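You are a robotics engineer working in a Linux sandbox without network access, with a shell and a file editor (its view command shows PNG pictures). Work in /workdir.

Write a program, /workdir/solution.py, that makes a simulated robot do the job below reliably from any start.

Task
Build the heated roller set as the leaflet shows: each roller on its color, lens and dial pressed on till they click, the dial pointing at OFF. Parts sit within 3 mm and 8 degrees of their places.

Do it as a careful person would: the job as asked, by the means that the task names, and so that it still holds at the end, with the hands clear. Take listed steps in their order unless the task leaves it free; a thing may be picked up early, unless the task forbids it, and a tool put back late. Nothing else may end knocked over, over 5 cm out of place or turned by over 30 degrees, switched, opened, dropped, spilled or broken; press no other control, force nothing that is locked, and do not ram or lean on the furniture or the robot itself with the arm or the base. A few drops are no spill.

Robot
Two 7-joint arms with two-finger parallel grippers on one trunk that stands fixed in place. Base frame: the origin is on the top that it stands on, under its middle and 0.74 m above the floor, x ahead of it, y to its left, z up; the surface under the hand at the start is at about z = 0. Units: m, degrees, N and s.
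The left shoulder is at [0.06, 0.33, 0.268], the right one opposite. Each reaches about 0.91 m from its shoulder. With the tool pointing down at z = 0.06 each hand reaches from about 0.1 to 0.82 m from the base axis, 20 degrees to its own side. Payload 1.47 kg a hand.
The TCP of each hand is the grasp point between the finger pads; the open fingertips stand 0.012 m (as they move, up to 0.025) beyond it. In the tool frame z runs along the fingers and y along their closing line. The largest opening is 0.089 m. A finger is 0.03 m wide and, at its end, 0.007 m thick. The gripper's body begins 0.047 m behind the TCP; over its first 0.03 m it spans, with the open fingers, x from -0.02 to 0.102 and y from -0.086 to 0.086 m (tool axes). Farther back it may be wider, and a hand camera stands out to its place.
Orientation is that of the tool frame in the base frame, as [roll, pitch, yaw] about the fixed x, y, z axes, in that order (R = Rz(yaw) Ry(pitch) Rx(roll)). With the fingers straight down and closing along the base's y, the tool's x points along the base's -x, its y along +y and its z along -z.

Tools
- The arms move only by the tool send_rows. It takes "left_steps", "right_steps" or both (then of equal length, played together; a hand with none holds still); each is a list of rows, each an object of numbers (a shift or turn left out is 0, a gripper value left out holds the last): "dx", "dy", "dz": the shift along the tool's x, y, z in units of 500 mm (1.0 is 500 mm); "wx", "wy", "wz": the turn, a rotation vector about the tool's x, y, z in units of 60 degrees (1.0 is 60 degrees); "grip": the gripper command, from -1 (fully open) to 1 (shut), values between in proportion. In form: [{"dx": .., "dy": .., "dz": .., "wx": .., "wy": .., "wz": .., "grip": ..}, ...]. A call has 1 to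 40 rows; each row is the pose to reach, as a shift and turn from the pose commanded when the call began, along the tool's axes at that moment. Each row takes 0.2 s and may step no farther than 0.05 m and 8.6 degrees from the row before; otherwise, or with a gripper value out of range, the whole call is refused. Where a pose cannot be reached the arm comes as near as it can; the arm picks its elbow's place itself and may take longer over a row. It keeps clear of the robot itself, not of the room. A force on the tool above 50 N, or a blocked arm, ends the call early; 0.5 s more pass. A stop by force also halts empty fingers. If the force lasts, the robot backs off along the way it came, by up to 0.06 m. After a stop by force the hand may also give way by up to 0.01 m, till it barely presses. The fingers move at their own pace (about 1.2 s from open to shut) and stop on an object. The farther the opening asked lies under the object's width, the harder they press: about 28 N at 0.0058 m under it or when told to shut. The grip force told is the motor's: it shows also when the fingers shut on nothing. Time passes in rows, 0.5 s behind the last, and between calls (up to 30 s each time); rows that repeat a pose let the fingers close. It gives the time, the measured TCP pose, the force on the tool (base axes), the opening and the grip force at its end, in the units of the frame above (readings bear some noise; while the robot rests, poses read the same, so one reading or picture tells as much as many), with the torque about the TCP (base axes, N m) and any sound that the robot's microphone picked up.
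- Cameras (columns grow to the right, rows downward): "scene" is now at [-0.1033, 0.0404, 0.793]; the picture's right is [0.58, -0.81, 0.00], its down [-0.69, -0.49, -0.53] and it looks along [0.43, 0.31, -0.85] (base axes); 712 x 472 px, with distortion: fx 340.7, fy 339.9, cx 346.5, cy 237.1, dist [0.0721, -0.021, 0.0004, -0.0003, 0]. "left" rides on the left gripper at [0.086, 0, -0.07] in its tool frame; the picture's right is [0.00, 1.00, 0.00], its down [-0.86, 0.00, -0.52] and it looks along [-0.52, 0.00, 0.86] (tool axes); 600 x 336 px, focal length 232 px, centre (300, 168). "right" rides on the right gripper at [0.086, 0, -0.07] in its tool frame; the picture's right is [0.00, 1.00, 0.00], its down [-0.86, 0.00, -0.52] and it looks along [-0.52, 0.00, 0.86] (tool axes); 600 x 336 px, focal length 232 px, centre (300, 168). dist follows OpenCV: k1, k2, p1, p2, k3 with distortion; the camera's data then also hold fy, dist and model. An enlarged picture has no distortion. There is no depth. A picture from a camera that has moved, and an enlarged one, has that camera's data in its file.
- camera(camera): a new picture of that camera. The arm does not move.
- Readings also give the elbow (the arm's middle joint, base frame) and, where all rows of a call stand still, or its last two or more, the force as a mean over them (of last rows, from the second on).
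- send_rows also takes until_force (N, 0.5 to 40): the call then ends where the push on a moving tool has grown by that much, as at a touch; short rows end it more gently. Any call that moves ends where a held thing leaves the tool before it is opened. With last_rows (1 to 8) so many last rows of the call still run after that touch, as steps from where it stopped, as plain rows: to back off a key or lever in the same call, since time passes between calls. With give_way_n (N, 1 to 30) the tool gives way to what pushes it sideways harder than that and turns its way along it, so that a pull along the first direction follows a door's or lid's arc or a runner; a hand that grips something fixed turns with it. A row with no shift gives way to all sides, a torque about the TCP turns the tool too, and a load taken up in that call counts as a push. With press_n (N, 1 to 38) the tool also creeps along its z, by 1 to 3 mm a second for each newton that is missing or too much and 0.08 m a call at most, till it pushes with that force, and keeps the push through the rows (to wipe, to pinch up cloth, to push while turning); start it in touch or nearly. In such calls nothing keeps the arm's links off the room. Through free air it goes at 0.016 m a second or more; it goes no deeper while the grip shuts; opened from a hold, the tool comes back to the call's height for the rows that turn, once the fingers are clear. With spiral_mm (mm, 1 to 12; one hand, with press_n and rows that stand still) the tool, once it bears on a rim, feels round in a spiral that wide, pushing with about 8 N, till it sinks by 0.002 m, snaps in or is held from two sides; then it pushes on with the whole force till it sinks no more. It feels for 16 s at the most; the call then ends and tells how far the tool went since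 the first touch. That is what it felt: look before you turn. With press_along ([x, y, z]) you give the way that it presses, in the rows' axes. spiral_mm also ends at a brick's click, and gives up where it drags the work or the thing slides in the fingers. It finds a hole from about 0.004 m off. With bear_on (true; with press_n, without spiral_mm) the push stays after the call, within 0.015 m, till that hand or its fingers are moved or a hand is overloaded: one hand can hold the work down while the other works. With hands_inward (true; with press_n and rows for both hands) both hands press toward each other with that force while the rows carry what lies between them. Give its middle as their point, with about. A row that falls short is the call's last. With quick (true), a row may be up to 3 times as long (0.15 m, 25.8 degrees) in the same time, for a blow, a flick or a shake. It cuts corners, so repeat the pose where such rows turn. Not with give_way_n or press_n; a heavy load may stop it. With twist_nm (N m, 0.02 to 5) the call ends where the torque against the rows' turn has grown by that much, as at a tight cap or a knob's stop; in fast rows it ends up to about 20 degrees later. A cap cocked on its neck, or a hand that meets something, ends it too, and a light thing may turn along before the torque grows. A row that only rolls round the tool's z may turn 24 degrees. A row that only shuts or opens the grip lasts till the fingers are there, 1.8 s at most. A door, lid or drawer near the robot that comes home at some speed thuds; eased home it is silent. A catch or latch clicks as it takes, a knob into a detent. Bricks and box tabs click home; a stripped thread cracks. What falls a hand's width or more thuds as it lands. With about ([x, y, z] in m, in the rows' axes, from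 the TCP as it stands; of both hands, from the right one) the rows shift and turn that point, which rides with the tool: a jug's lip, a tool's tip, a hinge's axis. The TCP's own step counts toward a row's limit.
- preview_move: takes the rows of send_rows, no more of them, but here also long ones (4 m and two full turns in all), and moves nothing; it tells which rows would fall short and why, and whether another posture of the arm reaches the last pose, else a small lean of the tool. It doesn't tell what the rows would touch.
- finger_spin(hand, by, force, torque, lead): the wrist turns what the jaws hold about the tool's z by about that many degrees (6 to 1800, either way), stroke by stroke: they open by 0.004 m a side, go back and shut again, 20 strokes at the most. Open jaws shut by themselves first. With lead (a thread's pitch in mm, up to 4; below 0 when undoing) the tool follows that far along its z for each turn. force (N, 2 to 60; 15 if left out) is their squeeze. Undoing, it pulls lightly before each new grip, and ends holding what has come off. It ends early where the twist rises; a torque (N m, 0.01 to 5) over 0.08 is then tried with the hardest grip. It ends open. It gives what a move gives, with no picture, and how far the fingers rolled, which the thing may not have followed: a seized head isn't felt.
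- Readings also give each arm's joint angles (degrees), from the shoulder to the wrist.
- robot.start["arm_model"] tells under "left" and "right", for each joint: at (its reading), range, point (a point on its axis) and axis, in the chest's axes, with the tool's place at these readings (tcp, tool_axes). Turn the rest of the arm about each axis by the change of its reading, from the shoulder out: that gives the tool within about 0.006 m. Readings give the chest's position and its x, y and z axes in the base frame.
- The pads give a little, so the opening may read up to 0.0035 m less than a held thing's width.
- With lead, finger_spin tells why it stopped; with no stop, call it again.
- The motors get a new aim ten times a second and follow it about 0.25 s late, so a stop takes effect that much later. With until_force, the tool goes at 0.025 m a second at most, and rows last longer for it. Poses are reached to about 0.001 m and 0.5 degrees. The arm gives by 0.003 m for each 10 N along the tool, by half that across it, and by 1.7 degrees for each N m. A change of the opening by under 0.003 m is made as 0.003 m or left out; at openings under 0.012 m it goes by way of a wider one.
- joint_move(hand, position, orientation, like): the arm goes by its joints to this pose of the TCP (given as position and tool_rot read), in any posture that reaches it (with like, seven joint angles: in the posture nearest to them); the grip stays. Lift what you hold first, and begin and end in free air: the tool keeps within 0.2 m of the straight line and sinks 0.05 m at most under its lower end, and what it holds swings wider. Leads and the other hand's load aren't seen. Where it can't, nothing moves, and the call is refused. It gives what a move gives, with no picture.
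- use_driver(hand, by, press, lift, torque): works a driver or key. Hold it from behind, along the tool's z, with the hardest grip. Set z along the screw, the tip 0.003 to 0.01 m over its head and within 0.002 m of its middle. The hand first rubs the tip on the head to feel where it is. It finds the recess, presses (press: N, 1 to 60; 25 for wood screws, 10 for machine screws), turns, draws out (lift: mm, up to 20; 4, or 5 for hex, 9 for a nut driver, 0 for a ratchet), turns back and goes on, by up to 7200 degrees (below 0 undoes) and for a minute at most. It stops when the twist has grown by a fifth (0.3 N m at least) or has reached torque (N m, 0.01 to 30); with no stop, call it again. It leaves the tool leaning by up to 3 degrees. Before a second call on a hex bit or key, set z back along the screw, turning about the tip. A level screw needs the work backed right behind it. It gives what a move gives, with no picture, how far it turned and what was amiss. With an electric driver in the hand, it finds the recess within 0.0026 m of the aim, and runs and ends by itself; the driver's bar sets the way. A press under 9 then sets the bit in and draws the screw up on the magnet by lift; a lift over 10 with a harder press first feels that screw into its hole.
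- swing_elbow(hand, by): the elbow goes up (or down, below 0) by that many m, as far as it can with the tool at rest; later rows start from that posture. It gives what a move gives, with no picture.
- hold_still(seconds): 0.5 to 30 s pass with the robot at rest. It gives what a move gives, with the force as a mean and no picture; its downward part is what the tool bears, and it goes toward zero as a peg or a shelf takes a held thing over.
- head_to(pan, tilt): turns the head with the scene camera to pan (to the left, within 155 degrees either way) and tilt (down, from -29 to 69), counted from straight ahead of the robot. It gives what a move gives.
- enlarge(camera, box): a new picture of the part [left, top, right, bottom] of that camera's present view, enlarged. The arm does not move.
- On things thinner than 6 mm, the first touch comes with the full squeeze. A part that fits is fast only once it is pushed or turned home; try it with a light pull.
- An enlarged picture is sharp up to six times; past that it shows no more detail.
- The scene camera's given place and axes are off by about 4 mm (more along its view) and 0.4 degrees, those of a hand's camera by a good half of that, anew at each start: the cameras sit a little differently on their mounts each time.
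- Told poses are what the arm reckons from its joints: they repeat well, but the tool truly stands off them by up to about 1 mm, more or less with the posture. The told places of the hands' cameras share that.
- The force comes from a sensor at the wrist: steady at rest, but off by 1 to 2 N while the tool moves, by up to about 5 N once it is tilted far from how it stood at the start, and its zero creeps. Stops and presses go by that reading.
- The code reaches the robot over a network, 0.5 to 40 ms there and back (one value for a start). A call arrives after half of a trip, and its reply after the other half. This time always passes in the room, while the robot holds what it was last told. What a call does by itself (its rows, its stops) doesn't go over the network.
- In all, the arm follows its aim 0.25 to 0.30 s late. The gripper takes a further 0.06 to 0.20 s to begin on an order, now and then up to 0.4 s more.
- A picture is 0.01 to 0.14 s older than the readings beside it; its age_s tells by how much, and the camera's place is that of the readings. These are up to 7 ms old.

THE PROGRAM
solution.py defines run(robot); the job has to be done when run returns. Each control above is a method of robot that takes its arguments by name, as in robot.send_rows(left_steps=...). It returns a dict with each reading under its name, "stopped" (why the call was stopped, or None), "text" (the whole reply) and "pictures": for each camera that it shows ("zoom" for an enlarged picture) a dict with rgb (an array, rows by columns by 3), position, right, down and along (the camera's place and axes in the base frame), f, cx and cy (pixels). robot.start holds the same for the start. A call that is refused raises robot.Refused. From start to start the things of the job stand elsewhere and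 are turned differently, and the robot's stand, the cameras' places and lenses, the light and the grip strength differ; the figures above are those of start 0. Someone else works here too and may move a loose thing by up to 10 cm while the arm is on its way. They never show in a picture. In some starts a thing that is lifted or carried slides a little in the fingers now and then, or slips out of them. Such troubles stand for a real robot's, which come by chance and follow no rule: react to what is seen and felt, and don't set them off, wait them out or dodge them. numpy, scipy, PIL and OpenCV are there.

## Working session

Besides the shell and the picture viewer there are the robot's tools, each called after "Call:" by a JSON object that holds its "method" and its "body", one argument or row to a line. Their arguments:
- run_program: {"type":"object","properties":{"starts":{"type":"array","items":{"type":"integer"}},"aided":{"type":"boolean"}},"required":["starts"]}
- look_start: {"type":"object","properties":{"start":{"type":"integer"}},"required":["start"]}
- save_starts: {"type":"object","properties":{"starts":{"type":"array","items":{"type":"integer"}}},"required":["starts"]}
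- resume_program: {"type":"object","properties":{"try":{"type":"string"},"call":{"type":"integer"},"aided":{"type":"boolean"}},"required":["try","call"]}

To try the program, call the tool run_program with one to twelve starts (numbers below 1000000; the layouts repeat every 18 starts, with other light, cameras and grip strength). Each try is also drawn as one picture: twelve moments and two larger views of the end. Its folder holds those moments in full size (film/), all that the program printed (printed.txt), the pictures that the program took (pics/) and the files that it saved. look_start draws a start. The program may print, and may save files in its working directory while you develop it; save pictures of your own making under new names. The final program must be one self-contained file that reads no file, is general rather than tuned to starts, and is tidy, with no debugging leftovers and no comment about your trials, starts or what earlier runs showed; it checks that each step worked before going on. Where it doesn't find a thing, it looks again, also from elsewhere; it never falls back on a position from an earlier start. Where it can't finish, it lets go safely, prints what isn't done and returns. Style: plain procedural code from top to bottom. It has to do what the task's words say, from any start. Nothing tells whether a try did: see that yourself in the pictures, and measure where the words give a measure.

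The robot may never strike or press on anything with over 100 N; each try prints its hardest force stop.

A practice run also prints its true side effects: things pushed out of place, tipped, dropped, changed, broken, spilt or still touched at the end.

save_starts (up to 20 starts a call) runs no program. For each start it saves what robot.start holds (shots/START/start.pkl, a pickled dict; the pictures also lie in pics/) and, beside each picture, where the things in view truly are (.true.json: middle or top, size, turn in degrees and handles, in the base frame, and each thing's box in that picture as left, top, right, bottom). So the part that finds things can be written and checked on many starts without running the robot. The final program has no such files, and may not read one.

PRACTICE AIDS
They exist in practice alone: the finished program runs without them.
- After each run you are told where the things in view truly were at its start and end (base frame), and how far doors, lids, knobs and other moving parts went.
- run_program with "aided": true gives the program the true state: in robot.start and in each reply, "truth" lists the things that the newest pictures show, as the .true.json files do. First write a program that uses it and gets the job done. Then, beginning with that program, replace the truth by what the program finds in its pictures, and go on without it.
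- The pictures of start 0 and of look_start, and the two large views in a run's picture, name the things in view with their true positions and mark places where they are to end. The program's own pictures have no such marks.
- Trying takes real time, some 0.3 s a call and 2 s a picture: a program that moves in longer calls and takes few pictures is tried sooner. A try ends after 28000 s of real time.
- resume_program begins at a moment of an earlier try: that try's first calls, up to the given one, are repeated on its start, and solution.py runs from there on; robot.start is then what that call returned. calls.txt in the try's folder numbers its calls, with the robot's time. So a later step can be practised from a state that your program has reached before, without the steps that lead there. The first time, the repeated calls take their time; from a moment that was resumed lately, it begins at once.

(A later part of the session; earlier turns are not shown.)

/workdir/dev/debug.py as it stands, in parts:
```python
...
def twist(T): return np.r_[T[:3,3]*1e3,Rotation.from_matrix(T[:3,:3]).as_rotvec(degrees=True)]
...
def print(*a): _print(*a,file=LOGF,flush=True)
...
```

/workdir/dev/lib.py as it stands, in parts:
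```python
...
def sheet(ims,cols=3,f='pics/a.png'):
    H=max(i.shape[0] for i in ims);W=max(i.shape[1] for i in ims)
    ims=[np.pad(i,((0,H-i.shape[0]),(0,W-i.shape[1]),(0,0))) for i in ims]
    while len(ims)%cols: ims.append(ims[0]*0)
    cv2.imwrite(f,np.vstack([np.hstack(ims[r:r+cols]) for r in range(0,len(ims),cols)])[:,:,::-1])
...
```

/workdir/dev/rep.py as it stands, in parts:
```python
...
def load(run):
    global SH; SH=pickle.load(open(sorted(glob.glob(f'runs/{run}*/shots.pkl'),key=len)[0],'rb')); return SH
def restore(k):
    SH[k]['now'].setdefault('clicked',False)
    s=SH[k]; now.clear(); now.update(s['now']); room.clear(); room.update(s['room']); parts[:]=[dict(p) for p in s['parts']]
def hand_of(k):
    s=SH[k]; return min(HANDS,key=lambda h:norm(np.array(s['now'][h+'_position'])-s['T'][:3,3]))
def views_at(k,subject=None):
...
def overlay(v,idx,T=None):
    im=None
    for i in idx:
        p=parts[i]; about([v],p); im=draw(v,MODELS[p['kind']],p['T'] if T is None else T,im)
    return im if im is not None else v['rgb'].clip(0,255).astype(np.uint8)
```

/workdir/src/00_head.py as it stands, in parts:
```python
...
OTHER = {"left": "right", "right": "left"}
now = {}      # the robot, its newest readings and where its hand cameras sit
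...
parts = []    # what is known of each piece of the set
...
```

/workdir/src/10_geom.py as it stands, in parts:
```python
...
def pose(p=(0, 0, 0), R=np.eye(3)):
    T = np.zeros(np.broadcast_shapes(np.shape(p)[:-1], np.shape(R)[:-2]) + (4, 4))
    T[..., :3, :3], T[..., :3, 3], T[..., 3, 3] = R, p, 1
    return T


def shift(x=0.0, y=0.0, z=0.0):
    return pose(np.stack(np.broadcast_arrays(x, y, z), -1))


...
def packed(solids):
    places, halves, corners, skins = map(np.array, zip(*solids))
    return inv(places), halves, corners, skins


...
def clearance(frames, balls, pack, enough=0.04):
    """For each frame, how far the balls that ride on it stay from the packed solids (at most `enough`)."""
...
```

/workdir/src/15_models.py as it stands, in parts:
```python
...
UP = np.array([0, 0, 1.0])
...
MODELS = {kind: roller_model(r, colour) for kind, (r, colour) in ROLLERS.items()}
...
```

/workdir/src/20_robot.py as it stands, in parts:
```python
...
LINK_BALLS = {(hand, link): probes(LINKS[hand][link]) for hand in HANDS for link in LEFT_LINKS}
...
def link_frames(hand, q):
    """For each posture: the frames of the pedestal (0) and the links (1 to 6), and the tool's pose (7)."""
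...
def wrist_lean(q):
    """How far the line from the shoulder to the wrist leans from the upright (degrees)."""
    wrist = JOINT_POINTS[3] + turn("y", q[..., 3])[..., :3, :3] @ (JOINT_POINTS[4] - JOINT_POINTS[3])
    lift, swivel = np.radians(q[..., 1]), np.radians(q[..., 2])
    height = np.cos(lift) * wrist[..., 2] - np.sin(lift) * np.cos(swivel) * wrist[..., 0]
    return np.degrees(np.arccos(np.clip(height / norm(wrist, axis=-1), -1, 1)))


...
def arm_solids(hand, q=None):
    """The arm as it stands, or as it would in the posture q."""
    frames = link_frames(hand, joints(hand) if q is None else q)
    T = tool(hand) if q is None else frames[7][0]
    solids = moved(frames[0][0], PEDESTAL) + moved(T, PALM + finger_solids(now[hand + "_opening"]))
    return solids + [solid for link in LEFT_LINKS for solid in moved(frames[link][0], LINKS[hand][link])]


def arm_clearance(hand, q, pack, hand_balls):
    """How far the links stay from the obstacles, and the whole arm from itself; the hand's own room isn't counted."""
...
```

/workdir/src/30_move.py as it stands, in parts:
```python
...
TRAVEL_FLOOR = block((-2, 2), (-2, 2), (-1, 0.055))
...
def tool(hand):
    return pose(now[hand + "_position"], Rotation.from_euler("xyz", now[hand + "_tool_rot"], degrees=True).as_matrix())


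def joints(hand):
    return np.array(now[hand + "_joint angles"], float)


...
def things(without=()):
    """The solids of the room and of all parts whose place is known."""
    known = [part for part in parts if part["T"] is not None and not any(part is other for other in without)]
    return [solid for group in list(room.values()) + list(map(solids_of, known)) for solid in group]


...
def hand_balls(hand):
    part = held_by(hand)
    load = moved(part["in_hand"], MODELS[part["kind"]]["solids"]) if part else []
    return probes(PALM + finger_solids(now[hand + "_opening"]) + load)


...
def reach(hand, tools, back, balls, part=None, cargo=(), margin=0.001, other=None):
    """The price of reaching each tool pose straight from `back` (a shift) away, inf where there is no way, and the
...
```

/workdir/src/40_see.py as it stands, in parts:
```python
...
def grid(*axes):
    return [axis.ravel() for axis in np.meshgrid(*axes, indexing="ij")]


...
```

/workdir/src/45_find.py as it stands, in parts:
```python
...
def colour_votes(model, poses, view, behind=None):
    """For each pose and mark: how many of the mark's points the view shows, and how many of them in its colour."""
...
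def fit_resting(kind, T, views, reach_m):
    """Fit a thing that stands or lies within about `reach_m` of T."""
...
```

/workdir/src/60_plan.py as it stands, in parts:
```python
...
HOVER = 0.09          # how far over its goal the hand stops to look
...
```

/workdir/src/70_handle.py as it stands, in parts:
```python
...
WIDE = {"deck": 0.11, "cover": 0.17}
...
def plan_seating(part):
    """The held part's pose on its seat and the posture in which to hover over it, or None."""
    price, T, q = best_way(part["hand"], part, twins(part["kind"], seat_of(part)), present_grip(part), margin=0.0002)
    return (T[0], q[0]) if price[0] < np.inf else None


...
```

```bash
cd /workdir && sed -n 14,62p runs/029_start12/log.txt | cut -c1-140; echo; sed -n 60,100p runs/030_start9/log.txt | cut -c1-140; awk '$2>236 && $2<252' runs/030_start9/calls.txt; sed -n 255,294p runs/030_start4/log.txt | cut -c1-150
```

```text
    [93] sight large roller [ 0.33 -0.41  0.01 -0.    0.    0.15] 0.6022 0.9372
    [95] sight large roller [-0.39 -0.38 -0.05 -0.01  0.01 -0.23] 0.6116 0.9382
    [100] closed 0.0344 0.035 [-0.1, 0.0, 0.2]
    [105] STOP stopped (left hand): the held thing left the tool
    [105] SOUND 'thud' ['heard: thud']
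    [105] joint_move off [ -8.52 -30.31   2.5  149.14   1.35  61.09 -69.  ] [-13.3 -22.9  36.5 143.1  16.5  56.4 -84.5]
    [105] STOP stopped (left hand): the held thing left the tool
    [105] SOUND 'thud' ['heard: thud']
the large roller is no longer between the fingers
    [109] plan large roller left seat 77 [ 27. -37.   1. 153.   0.  63. -93.] [  0.     0.    61.34 180.     0.     0.  ]
    [114] sight large roller [-5.07 -0.6   0.02  0.   -0.01  0.16] 0.1596 0.2521
things round the large roller are not as they were
    [116] plan large roller left seat 144 [ -8. -22.  67. 139.  26.  53. -63.] [  0.     0.    61.34 180.     0.     0.  ]
    [121] sight large roller [ 0.16 -0.8   0.   -0.   -0.   -0.01] 0.5914 0.9346
    [122] sight large roller [ 0.11  0.14 -0.07 -0.01  0.   -0.16] 0.5868 0.4808
    [127] closed 0.034 0.035 [0.0, -0.1, 0.2]
    [133] held large roller [-1.33  0.25 -1.24  0.05 -0.1   0.  ] 0.6522
    [133] heater [ 0.13  0.02 -0.09  0.03 -0.02  0.02] 0.834
    [135] held large roller [ 0.42  0.08  0.34  0.02  0.16 -0.01] 0.7351
    [135] heater [ 0.15 -0.07 -0.21 -0.   -0.1  -0.  ] 0.8606
    [144] STOP stopped in row 8 (left hand): touch
    [146] lowered 0.0001 [0.1, -0.4, 0.3] [0.05, 0.03, 0.01]
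    [149] heater [-0.11  0.04 -0.03  0.02  0.01 -0.05] 0.8362
    [149] check large roller [-0.08 -0.17  0.01  0.01  0.01  0.11] 0.5532 0.9382
    [149] plan large roller left seat 60 [  32.    9.   11.  120.   -2.   52. -105.] [  0.     0.    61.34 180.     0.     0.  ]
    [153] sight large roller [ 0.68 -0.63 -0.02  0.   -0.    0.03] 0.6129 0.9372
    [155] sight large roller [-0.09 -0.22 -0.13 -0.01  0.01 -0.09] 0.6612 0.7767
    [159] closed 0.0344 0.035 [0.1, -0.2, 0.2]
    [164] held large roller [-1.15 -0.07 -0.78  0.07 -0.33 -0.  ] 0.6056
    [164] heater [-0.05  0.21  0.   -0.    0.02  0.08] 0.8044
    [166] held large roller [ 0.88 -0.04  0.76  0.11  0.25  0.  ] 0.6549
    [166] heater [ 0.07 -0.19  0.06  0.01  0.03 -0.01] 0.8302
    [174] STOP stopped in row 8 (left hand): touch
    [176] lowered -0.0004 [-0.1, -0.2, 0.4] [0.02, 0.0, 0.02]
    [180] heater [-0.08  0.23 -0.07  0.02  0.01  0.06] 0.7773
    [180] check large roller [ 0.54  0.03 -0.02 -0.01  0.01  0.06] 0.6129 0.9346
    [180] plan large roller left seat 81 [  32.   12.    1.  116.   -0.   53. -117.] [  0.     0.    61.34 180.     0.     0.  ]
    [184] sight large roller [ 0.08 -0.57 -0.02  0.   -0.    0.01] 0.6344 0.9372
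    [187] sight large roller [ 0.14  0.11 -0.06 -0.01  0.01  0.1 ] 0.6917 0.4794
    [191] closed 0.0349 0.035 [0.2, -0.3, 0.3]
    [197] held large roller [ 1.06 -0.26 -4.96 -0.18 -1.61 -0.  ] 0.3623
    [197] held large roller [-0.78 -0.13 -8.53 -0.09 -2.53 -0.  ] 0.553
    [197] heater [ 0.32 -0.39  0.13 -0.01 -0.01 -0.05] 0.697
    [199] held large roller [ 0.94 -0.52  2.   -0.53  2.45  0.03] 0.657
    [199] heater [-0.66  0.6  -0.13 -0.06  0.04 -0.05] 0.8464
    [208] STOP stopped in row 8 (left hand): touch
    [209] lowered 0.0004 [-0.1, 0.2, 0.4] [-0.03, 0.01, 0.01]
    [213] heater [ 0.29 -0.43  0.11 -0.   -0.03  0.06] 0.66
    [213] check large roller [-0.43  0.75  0.01 -0.    0.01  0.13] 0.5217 0.9346

    [226] lowered 0.0002 [0.0, -0.1, 0.1] [0.01, -0.03, -0.01]
    [230] heater [0.37 0.05 0.19 0.01 0.   0.02] 0.7671
    [230] check large roller [ 0.33  0.46  0.02  0.01  0.   -0.04] 0.5125 0.9235
    [230] plan medium roller left seat 177 [-41.  17.  97. 132. -21.  52.   9.] [  0.     0.    61.72 180.     0.     0.  ]
    [236] sight medium roller [-0.66  1.16  0.02 -0.    0.    0.01] 0.6429 0.9382
    [238] sight medium roller [ 0.12  0.18 -0.14  0.01 -0.02  0.27] 0.6909 0.4794
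    [242] closed 0.0288 0.029 [0.0, 0.1, 0.1]
    [247] STOP stopped (left hand): the held thing left the tool
    [247] SOUND 'thud' ['heard: thud']
    [247] STOP stopped (left hand): the held thing left the tool
    [247] SOUND 'thud' ['heard: thud']
the medium roller is no longer between the fingers
    [251] plan medium roller left seat 236 [ 50. -41.   4. 165.   3.  57. -39.] [  0.     0.    61.72 180.     0.     0.  ]
    [256] sight medium roller [-0.55  0.37  0.03  0.   -0.    0.15] 0.5952 0.9382
    [258] sight medium roller [ 0.39  0.11 -0.07 -0.    0.    0.09] 0.6667 0.4794
    [262] closed 0.0288 0.029 [-0.2, 0.0, 0.3]
    [269] held medium roller [ 0.43 -0.03 -0.51 -0.   -1.22  0.  ] 0.6535
    [269] heater [-0.24 -0.06  0.21  0.02  0.01 -0.01] 0.8193
    [271] held medium roller [0.08 0.16 0.48 0.11 0.61 0.01] 0.7491
    [271] heater [-0.19 -0.1  -0.09  0.01  0.01  0.01] 0.8262
    [280] STOP stopped in row 8 (left hand): touch
    [281] lowered 0.0001 [-0.1, -0.3, 0.4] [0.02, 0.02, 0.0]
    [285] heater [-0.03  0.25  0.13  0.01  0.03 -0.  ] 0.8085
    [285] check medium roller [ 0.32  0.19  0.03 -0.01  0.   -0.13] 0.5529 0.9382
    [285] plan medium roller left hand over 40 [ 42.  12.  -3. 122.   1.  46. -69.] [-12.91   0.    13.25 127.28  -0.   127.28]
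    [289] sight medium roller [-0.01 -0.24 -0.7   0.05  0.   -0.  ] 0.7849 0.8034
    [289] moved heater [265.64 273.05  -0.11]
things round the medium roller are not as they were
    [295] plan medium roller left hand over 47 [ 41.  12.  -2. 122.   1.  46. -69.] [-12.91   0.    13.25 127.28  -0.   127.28]
    [299] joint_move off [ 41.34  11.74  -2.3  121.85   0.64  46.42 -69.  ] [ 35.9  11.8   3.3 121.8  -0.7  46.4 -68. ]
    [300] sight medium roller [ 0.01  0.   -0.21 -0.08  0.01 -0.  ] 0.7826 0.8034
    [302] sight medium roller [-0.11  0.18  0.03 -0.03 -0.    0.  ] 0.8525 0.8247
    [306] closed 0.0288 0.0272 [0.6, -0.1, 0.3]
    [309] held medium roller [-0.61 -0.05  0.02 -0.03  0.04 -0.01] 0.8671
    [309] meeting 149.2502 [ 61. -16.  -3. 134.   3.  42.  -9.] [ 83. -65. -76. 135.   9.  74.  -3.]
    [313] held medium roller [-0.07  0.04 -0.01  0.06  0.06 -0.01] 0.8699
    [319] offered [ 0.66  0.08 -1.86 -0.03  0.13 -0.  ] 0.6232
    [321] offered [ 0.37  0.26  0.92 -0.   -0.43 -0.  ] 0.6932
    [325] closed 0.0288 0.029 [0.4, 0.2, 0.2]
    [338] held medium roller [-0.01  0.74  0.92  0.18  0.01 -0.  ] 0.7698
    [338] heater [-1.4  -0.06 -0.19  0.05 -0.01  0.27] 0.8258
178 237.6 s send_rows
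179 237.6 s camera
180 238.5 s send_rows
181 240.5 s send_rows
182 241.9 s send_rows
183 243.5 s send_rows
184 244.9 s send_rows
185 246.7 s joint_move
186 248.3 s hold_still
187 249.8 s joint_move
188 250.9 s hold_still
189 250.9 s camera
    [757] held pin tub [-0.17  0.02 -0.98  0.01 -0.11 -0.  ] 0.65
    [757] heater [-0.24  0.07  0.03 -0.01 -0.05  0.15] 0.573
    [759] held pin tub [ 0.31 -0.04  0.42  0.03 -0.06 -0.  ] 0.8457
    [759] heater [ 0.11  0.12 -0.05  0.04 -0.04 -0.15] 0.5089
    [766] STOP stopped in row 8 (right hand): touch
    [767] lowered -0.0006 [-0.8, -0.2, 1.1] [-0.03, -0.09, -0.02]
    [771] heater [ 0.   -0.12  0.01 -0.01 -0.04  0.14] 0.586
    [771] check pin tub [-0.79  0.51  0.01 -0.01  0.   -0.18] 0.4773 0.7786
    [771] plan cover left seat 152 [  2. -17. -31. 137. -10.  58.  75.] [  0.     0.   107.96 180.     0.     0.  ]
    [781] sight cover [-0.86 -0.09  0.03  0.   -0.    0.46] 0.6 0.8554
    [783] sight cover [-0.23 -0.12 -0.27 -0.02 -0.01 -0.33] 0.4626 0.8709
    [787] closed 0.014 0.0136 [-0.4, -0.5, -0.2]
    [792] REFUSED joint_move [ -9.76   8.98 -11.02 144.45  69.31 140.8   85.62] [ 21.2 -42.4 -36.5 129.4  17.5  88.5  47.2] it found no way there; not
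the left arm found no free way
the left arm found no free way
the left arm found no free way
the left arm found no free way
    [792] set down cover [324.71 520.91   3.71  -0.06  -0.02  45.2 ]
    [804] held cover [-0.7   0.11 -2.42  0.   -0.22 -0.22] 0.7735
    [809] STOP stopped in row 12 (left hand): touch
    [814] plan cover left seat 48 [-37. -26.   1. 147.   0.  59.   9.] [ -0.    -0.   107.96   0.   180.     0.  ]
    [818] sight cover [ 0.1  -0.43  0.11  0.    0.02 -0.05] 0.7 0.9026
    [819] sight cover [-1.38  0.11 -0.1   0.01 -0.01 -1.1 ] 0.3931 0.8164
    [823] STOP stopped in row 7 (left hand): touch
    [824] closed 0.0144 0.0136 [-1.2, 0.8, 0.9]
    [833] joint_move off [ 114.44   48.38  -77.52   71.74   10.04  146.13 -108.54] [ 113.1   44.   -72.1   72.1    9.1  145.2 -103.2]
    [838] held cover [-1.96  0.01  1.9  -0.04  0.09 -0.24] 0.7259
    [838] heater [ 2.14  0.29  0.06 -0.01  0.01 -0.02] 0.3894
the left arm found no free way
    [842] held cover [ 1.45 -0.07  0.03 -0.1  -0.05 -0.04] 0.705
    [842] heater [ 0.29 -0.4   0.03 -0.    0.   -0.01] 0.3317
the left arm found no free way
    [847] held cover [-0.   -0.1  -0.   -0.13 -0.01 -0.01] 0.7286
    [847] heater [-0.13  0.23  0.   -0.01  0.   -0.  ] 0.3833
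the left arm found no free way
Stopped: the cover could not be seated
    [847] set down cover [424.7  521.26   3.79  -0.07   0.04 150.2 ]
    [855] held cover [-1.24 -0.02  0.12 -0.17 -0.07 -0.11] 0.676
    [861] STOP stopped in row 16 (left hand): touch
Not done: cover
```

```bash
cd /workdir && export OMP_NUM_THREADS=1 OPENBLAS_NUM_THREADS=1 && cat > dev/t44.py <<'EOF'
exec(open('dev/rep.py').read())
load('030_start4'); ks=[k for k,s in enumerate(SH) if s['parts'][15]['hand']]; print(ks,[round(SH[k]['now']['t']) for k in ks])
restore(ks[2]); part=parts[15]; hand='left'
print(joints(hand),tool(hand)[:3,3],twist(part['T']),'heater',twist(parts[0]['T']),'mat',now['mat'][:3,3])
T,q=plan_seating(part); print('seat q',q)
pack, balls = packed(things([part]) + arm_solids('right') + [TRAVEL_FLOOR]), hand_balls(hand)
for qq in (joints(hand),q):
    print(arm_clearance(hand,qq[None],pack,balls),clearance(link_frames(hand,qq)[7],balls,pack),wrist_lean(qq))
aside, rise = grid(WIDE[part["kind"]] * np.array([-1, -1.2, 1, 1.2]), (0, 0.04, 0.08))
poses = pose(np.outer(aside, parts[0]["T"][:3, 1]) + np.outer(HOVER + rise, UP)) @ T
price, qs = reach(hand, poses @ inv(part["in_hand"]), (0, 0, 0), hand_balls(hand), part, margin=0.015)
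for a,r,p,qq in zip(aside,rise,price,qs): print(a,r,p,qq)
for s in np.linspace(0,1,11):
    qq=joints(hand)*(1-s)+q*s; print(s,arm_clearance(hand,qq[None],pack,balls),clearance(link_frames(hand,qq)[7],balls,pack),wrist_lean(qq),link_frames(hand,qq)[7][0,:3,3])
EOF
python dev/t44.py
```

```text
[150, 151, 154, 155, 156, 157, 158] [804, 804, 838, 842, 847, 855, 855]
[ 135.4   93.1 -150.1  157.6   33.1  111.7 -122.3] [0.204 0.268 0.242] [205.04  268.595 131.845  -0.034  -0.366  90.545] heater [350.377 270.114   0.251   0.272  -0.139 -89.346] mat [ 0.345  0.301 -0.   ]
seat q [ 19.292 -31.278  -7.264 143.225  -4.024  67.157 -75.   ]
[0.032] [0.04] 30.21416072947042
[0.035] [0.018] 47.53456150476997
-0.17 0.0 127.5993210712157 [ 134.413   93.542 -149.984  157.583   33.403  112.279 -123.   ]
-0.17 0.04 138.17711980857584 [ 132.637   87.969 -153.903  150.593   29.444  113.724 -123.   ]
-0.17 0.08 160.16267236018632 [ 131.027   82.641 -156.782  143.19    26.507  115.863 -123.   ]
-0.20400000000000001 0.0 inf [nan nan nan nan nan nan nan]
-0.20400000000000001 0.04 inf [nan nan nan nan nan nan nan]
-0.20400000000000001 0.08 inf [nan nan nan nan nan nan nan]
0.17 0.0 inf [nan nan nan nan nan nan nan]
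0.17 0.04 inf [nan nan nan nan nan nan nan]
0.17 0.08 120.00652871376828 [ 87.463  20.93  -93.642  99.554  21.418  81.714 -99.   ]
0.20400000000000001 0.0 inf [nan nan nan nan nan nan nan]
0.20400000000000001 0.04 inf [nan nan nan nan nan nan nan]
0.20400000000000001 0.08 inf [nan nan nan nan nan nan nan]
0.0 [0.032] [0.04] 30.21416072947042 [0.204 0.268 0.242]
0.1 [-0.005] [0.016] 44.45385380028596 [0.207 0.316 0.207]
0.2 [-0.011] [-0.031] 59.51384880809532 [0.194 0.352 0.175]
0.30000000000000004 [-0.025] [-0.061] 73.20465300458304 [0.176 0.371 0.145]
0.4 [-0.022] [-0.079] 83.91434034252984 [0.163 0.373 0.118]
0.5 [-0.022] [-0.09] 90.08991342845444 [0.162 0.359 0.094]
0.6000000000000001 [-0.035] [-0.096] 90.58463462900536 [0.18  0.334 0.079]
0.7000000000000001 [0.001] [-0.091] 85.29678447438089 [0.217 0.305 0.08 ]
0.8 [0.035] [-0.075] 75.25621906363399 [0.27  0.281 0.106]
0.9 [0.035] [-0.022] 62.0616307745494 [0.328 0.269 0.161]
1.0 [0.035] [0.018] 47.53456150476997 [0.374 0.27  0.242]
```

```bash
cd /workdir && export OMP_NUM_THREADS=1 OPENBLAS_NUM_THREADS=1 && cat > dev/t45.py <<'EOF'
exec(open('dev/rep.py').read())
for run,ts in (('030_start7',(523,525,539,541)),('030_start10',(523,524,534,535,551,553)),('030_start5',(580,582)),('030_start6',(554,556))):
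    load(run)
    for t in ts:
        k=min(range(len(SH)),key=lambda k:abs(SH[k]['now']['t']-t)); restore(k); h=hand_of(k); q=joints(h); fr=link_frames(h,q)
        o=OTHER[h]; pack=packed(arm_solids(o)); tub=parts[14]['T']
        print(run,t,h,q,'tool-tub',(tool(h)[:3,3]-tub[:3,3])*1e3,'other',joints(o)[:2],'links',[round(1000*clearance(fr[l],LINK_BALLS[h,l],pack,0.1)[0]) for l in (4,5,6)],'hand',round(1000*clearance(tool(h)[None],hand_balls(h),pack,0.1)[0]),
           'at grasp',round(1000*clearance((shift(z=0.046-tool(h)[2,3])@tool(h))[None],hand_balls(h),pack,0.1)[0]))
EOF
python dev/t45.py; awk '$2>522 && $2<531' runs/030_start7/calls.txt;  awk '$2>538 && $2<547' runs/030_start7/calls.txt
```

```text
030_start7 523 right [ 77.5  24.4  -2.  103.6  16.6  42.5 -55.7] tool-tub [  2.099  -3.151 135.93 ] other [-19.  -32.2] links [100, 100, 40] hand 10 at grasp 11
030_start7 525 right [ 76.1  30.3   0.  105.6  18.3  34.6 -58.1] tool-tub [ 1.693 -3.606 73.66 ] other [-19.  -32.2] links [100, 100, 34] hand 10 at grasp 11
030_start7 539 right [77.6 42.2 -5.  70.6 14.1 78.7 39.4] tool-tub [  3.756   1.295 135.788] other [-19.  -32.2] links [100, 100, 60] hand 21 at grasp 41
030_start7 541 right [77.7 45.9 -4.4 74.7 14.2 70.9 38.3] tool-tub [ 2.431  2.258 73.885] other [-19.  -32.2] links [100, 94, 50] hand 42 at grasp 40
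030_start10 523 right [71.6 44.1  0.8 69.6 24.4 84.3 51.1] tool-tub [  6.231   1.506 137.698] other [-19.9 -31.7] links [100, 100, 63] hand 10 at grasp 20
030_start10 524 right [71.6 45.8  1.  71.1 24.4 81.4 49.9] tool-tub [  6.329   1.961 110.569] other [-19.9 -31.7] links [100, 100, 61] hand 22 at grasp 20
030_start10 534 right [70.4 30.9  1.6 93.2 33.3 62.2 69.3] tool-tub [  6.318  -1.601 137.776] other [-19.9 -31.7] links [100, 100, 61] hand 8 at grasp 25
030_start10 535 right [70.2 33.5  2.2 94.4 34.1 58.8 67.3] tool-tub [  5.874  -1.455 106.195] other [-19.9 -31.7] links [100, 100, 58] hand 23 at grasp 25
030_start10 551 left [ 40.7 -41.6   2.4 166.7   0.   84.9  -3. ] tool-tub [  4.714  -4.782 137.137] other [-15.7 -39.9] links [100, 100, 100] hand 100 at grasp 100
030_start10 553 left [ 40.3 -30.8   2.9 172.3   0.2  68.4  -2.8] tool-tub [ 4.513 -4.356 75.63 ] other [-15.7 -39.9] links [100, 100, 100] hand 100 at grasp 100
030_start5 580 right [69.5 42.9  8.8 70.   4.9 77.9 44.9] tool-tub [  3.764   2.285 136.069] other [-20.3 -32.1] links [100, 100, 53] hand 13 at grasp 33
030_start5 582 right [69.2 46.7  8.7 73.8  4.6 70.3 43.8] tool-tub [ 2.844  1.875 73.718] other [-20.3 -32.1] links [100, 99, 50] hand 38 at grasp 35
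030_start6 554 right [57.  33.3 17.6 90.6 20.6 68.2 63. ] tool-tub [  6.73   -0.247 137.126] other [-18.9 -31.8] links [100, 100, 66] hand 12 at grasp 33
030_start6 556 right [57.5 38.5 17.3 93.  20.5 61.2 60.2] tool-tub [ 5.693  0.236 74.986] other [-18.9 -31.8] links [100, 100, 67] hand 39 at grasp 32
443 522.3 s joint_move
444 523.4 s hold_still
445 523.4 s camera
446 525.0 s send_rows
447 525.0 s camera
448 526.6 s send_rows
449 527.6 s send_rows
450 529.1 s send_rows
456 538.9 s hold_still
457 538.9 s camera
458 540.6 s send_rows
459 540.6 s camera
460 541.4 s send_rows
461 543.3 s send_rows
462 545.2 s send_rows
463 546.8 s send_rows
```

```bash
cd /workdir && export OMP_NUM_THREADS=1 OPENBLAS_NUM_THREADS=1 && cat > dev/t46.py <<'EOF'
exec(open('dev/rep.py').read())
ims=[]
for run,t in (('030_start8',406),('030_start9',289)):
    load(run); k=min(range(len(SH)),key=lambda k:abs(SH[k]['now']['t']-t)); v=views_at(k,0)
    print(sum(colour_votes(MODELS['heater'], parts[0]["T"][None], w, w["solids"]) for w in v[:1])[...,0], fit_resting('heater',parts[0]['T'],v[:1],0.004)[1])
    ims.append(overlay(v[0],[0]))
for t in (302,309,319):
    k=min(range(len(SH)),key=lambda k:abs(SH[k]['now']['t']-t)); v=views_at(k,0); ims.append(v[-1]['rgb'].clip(0,255).astype(np.uint8))
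k=min(range(len(SH)),key=lambda k:abs(SH[k]['now']['t']-251)); v=views_at(k,0); ims.append(v[-1]['rgb'].clip(0,255).astype(np.uint8))
sheet(ims,2)
EOF
python dev/t46.py
```

```text
[[5. 7.]
 [0. 4.]] 0.5450236966824644
[[5. 4.]
 [1. 1.]] 0.5887096774193549
```

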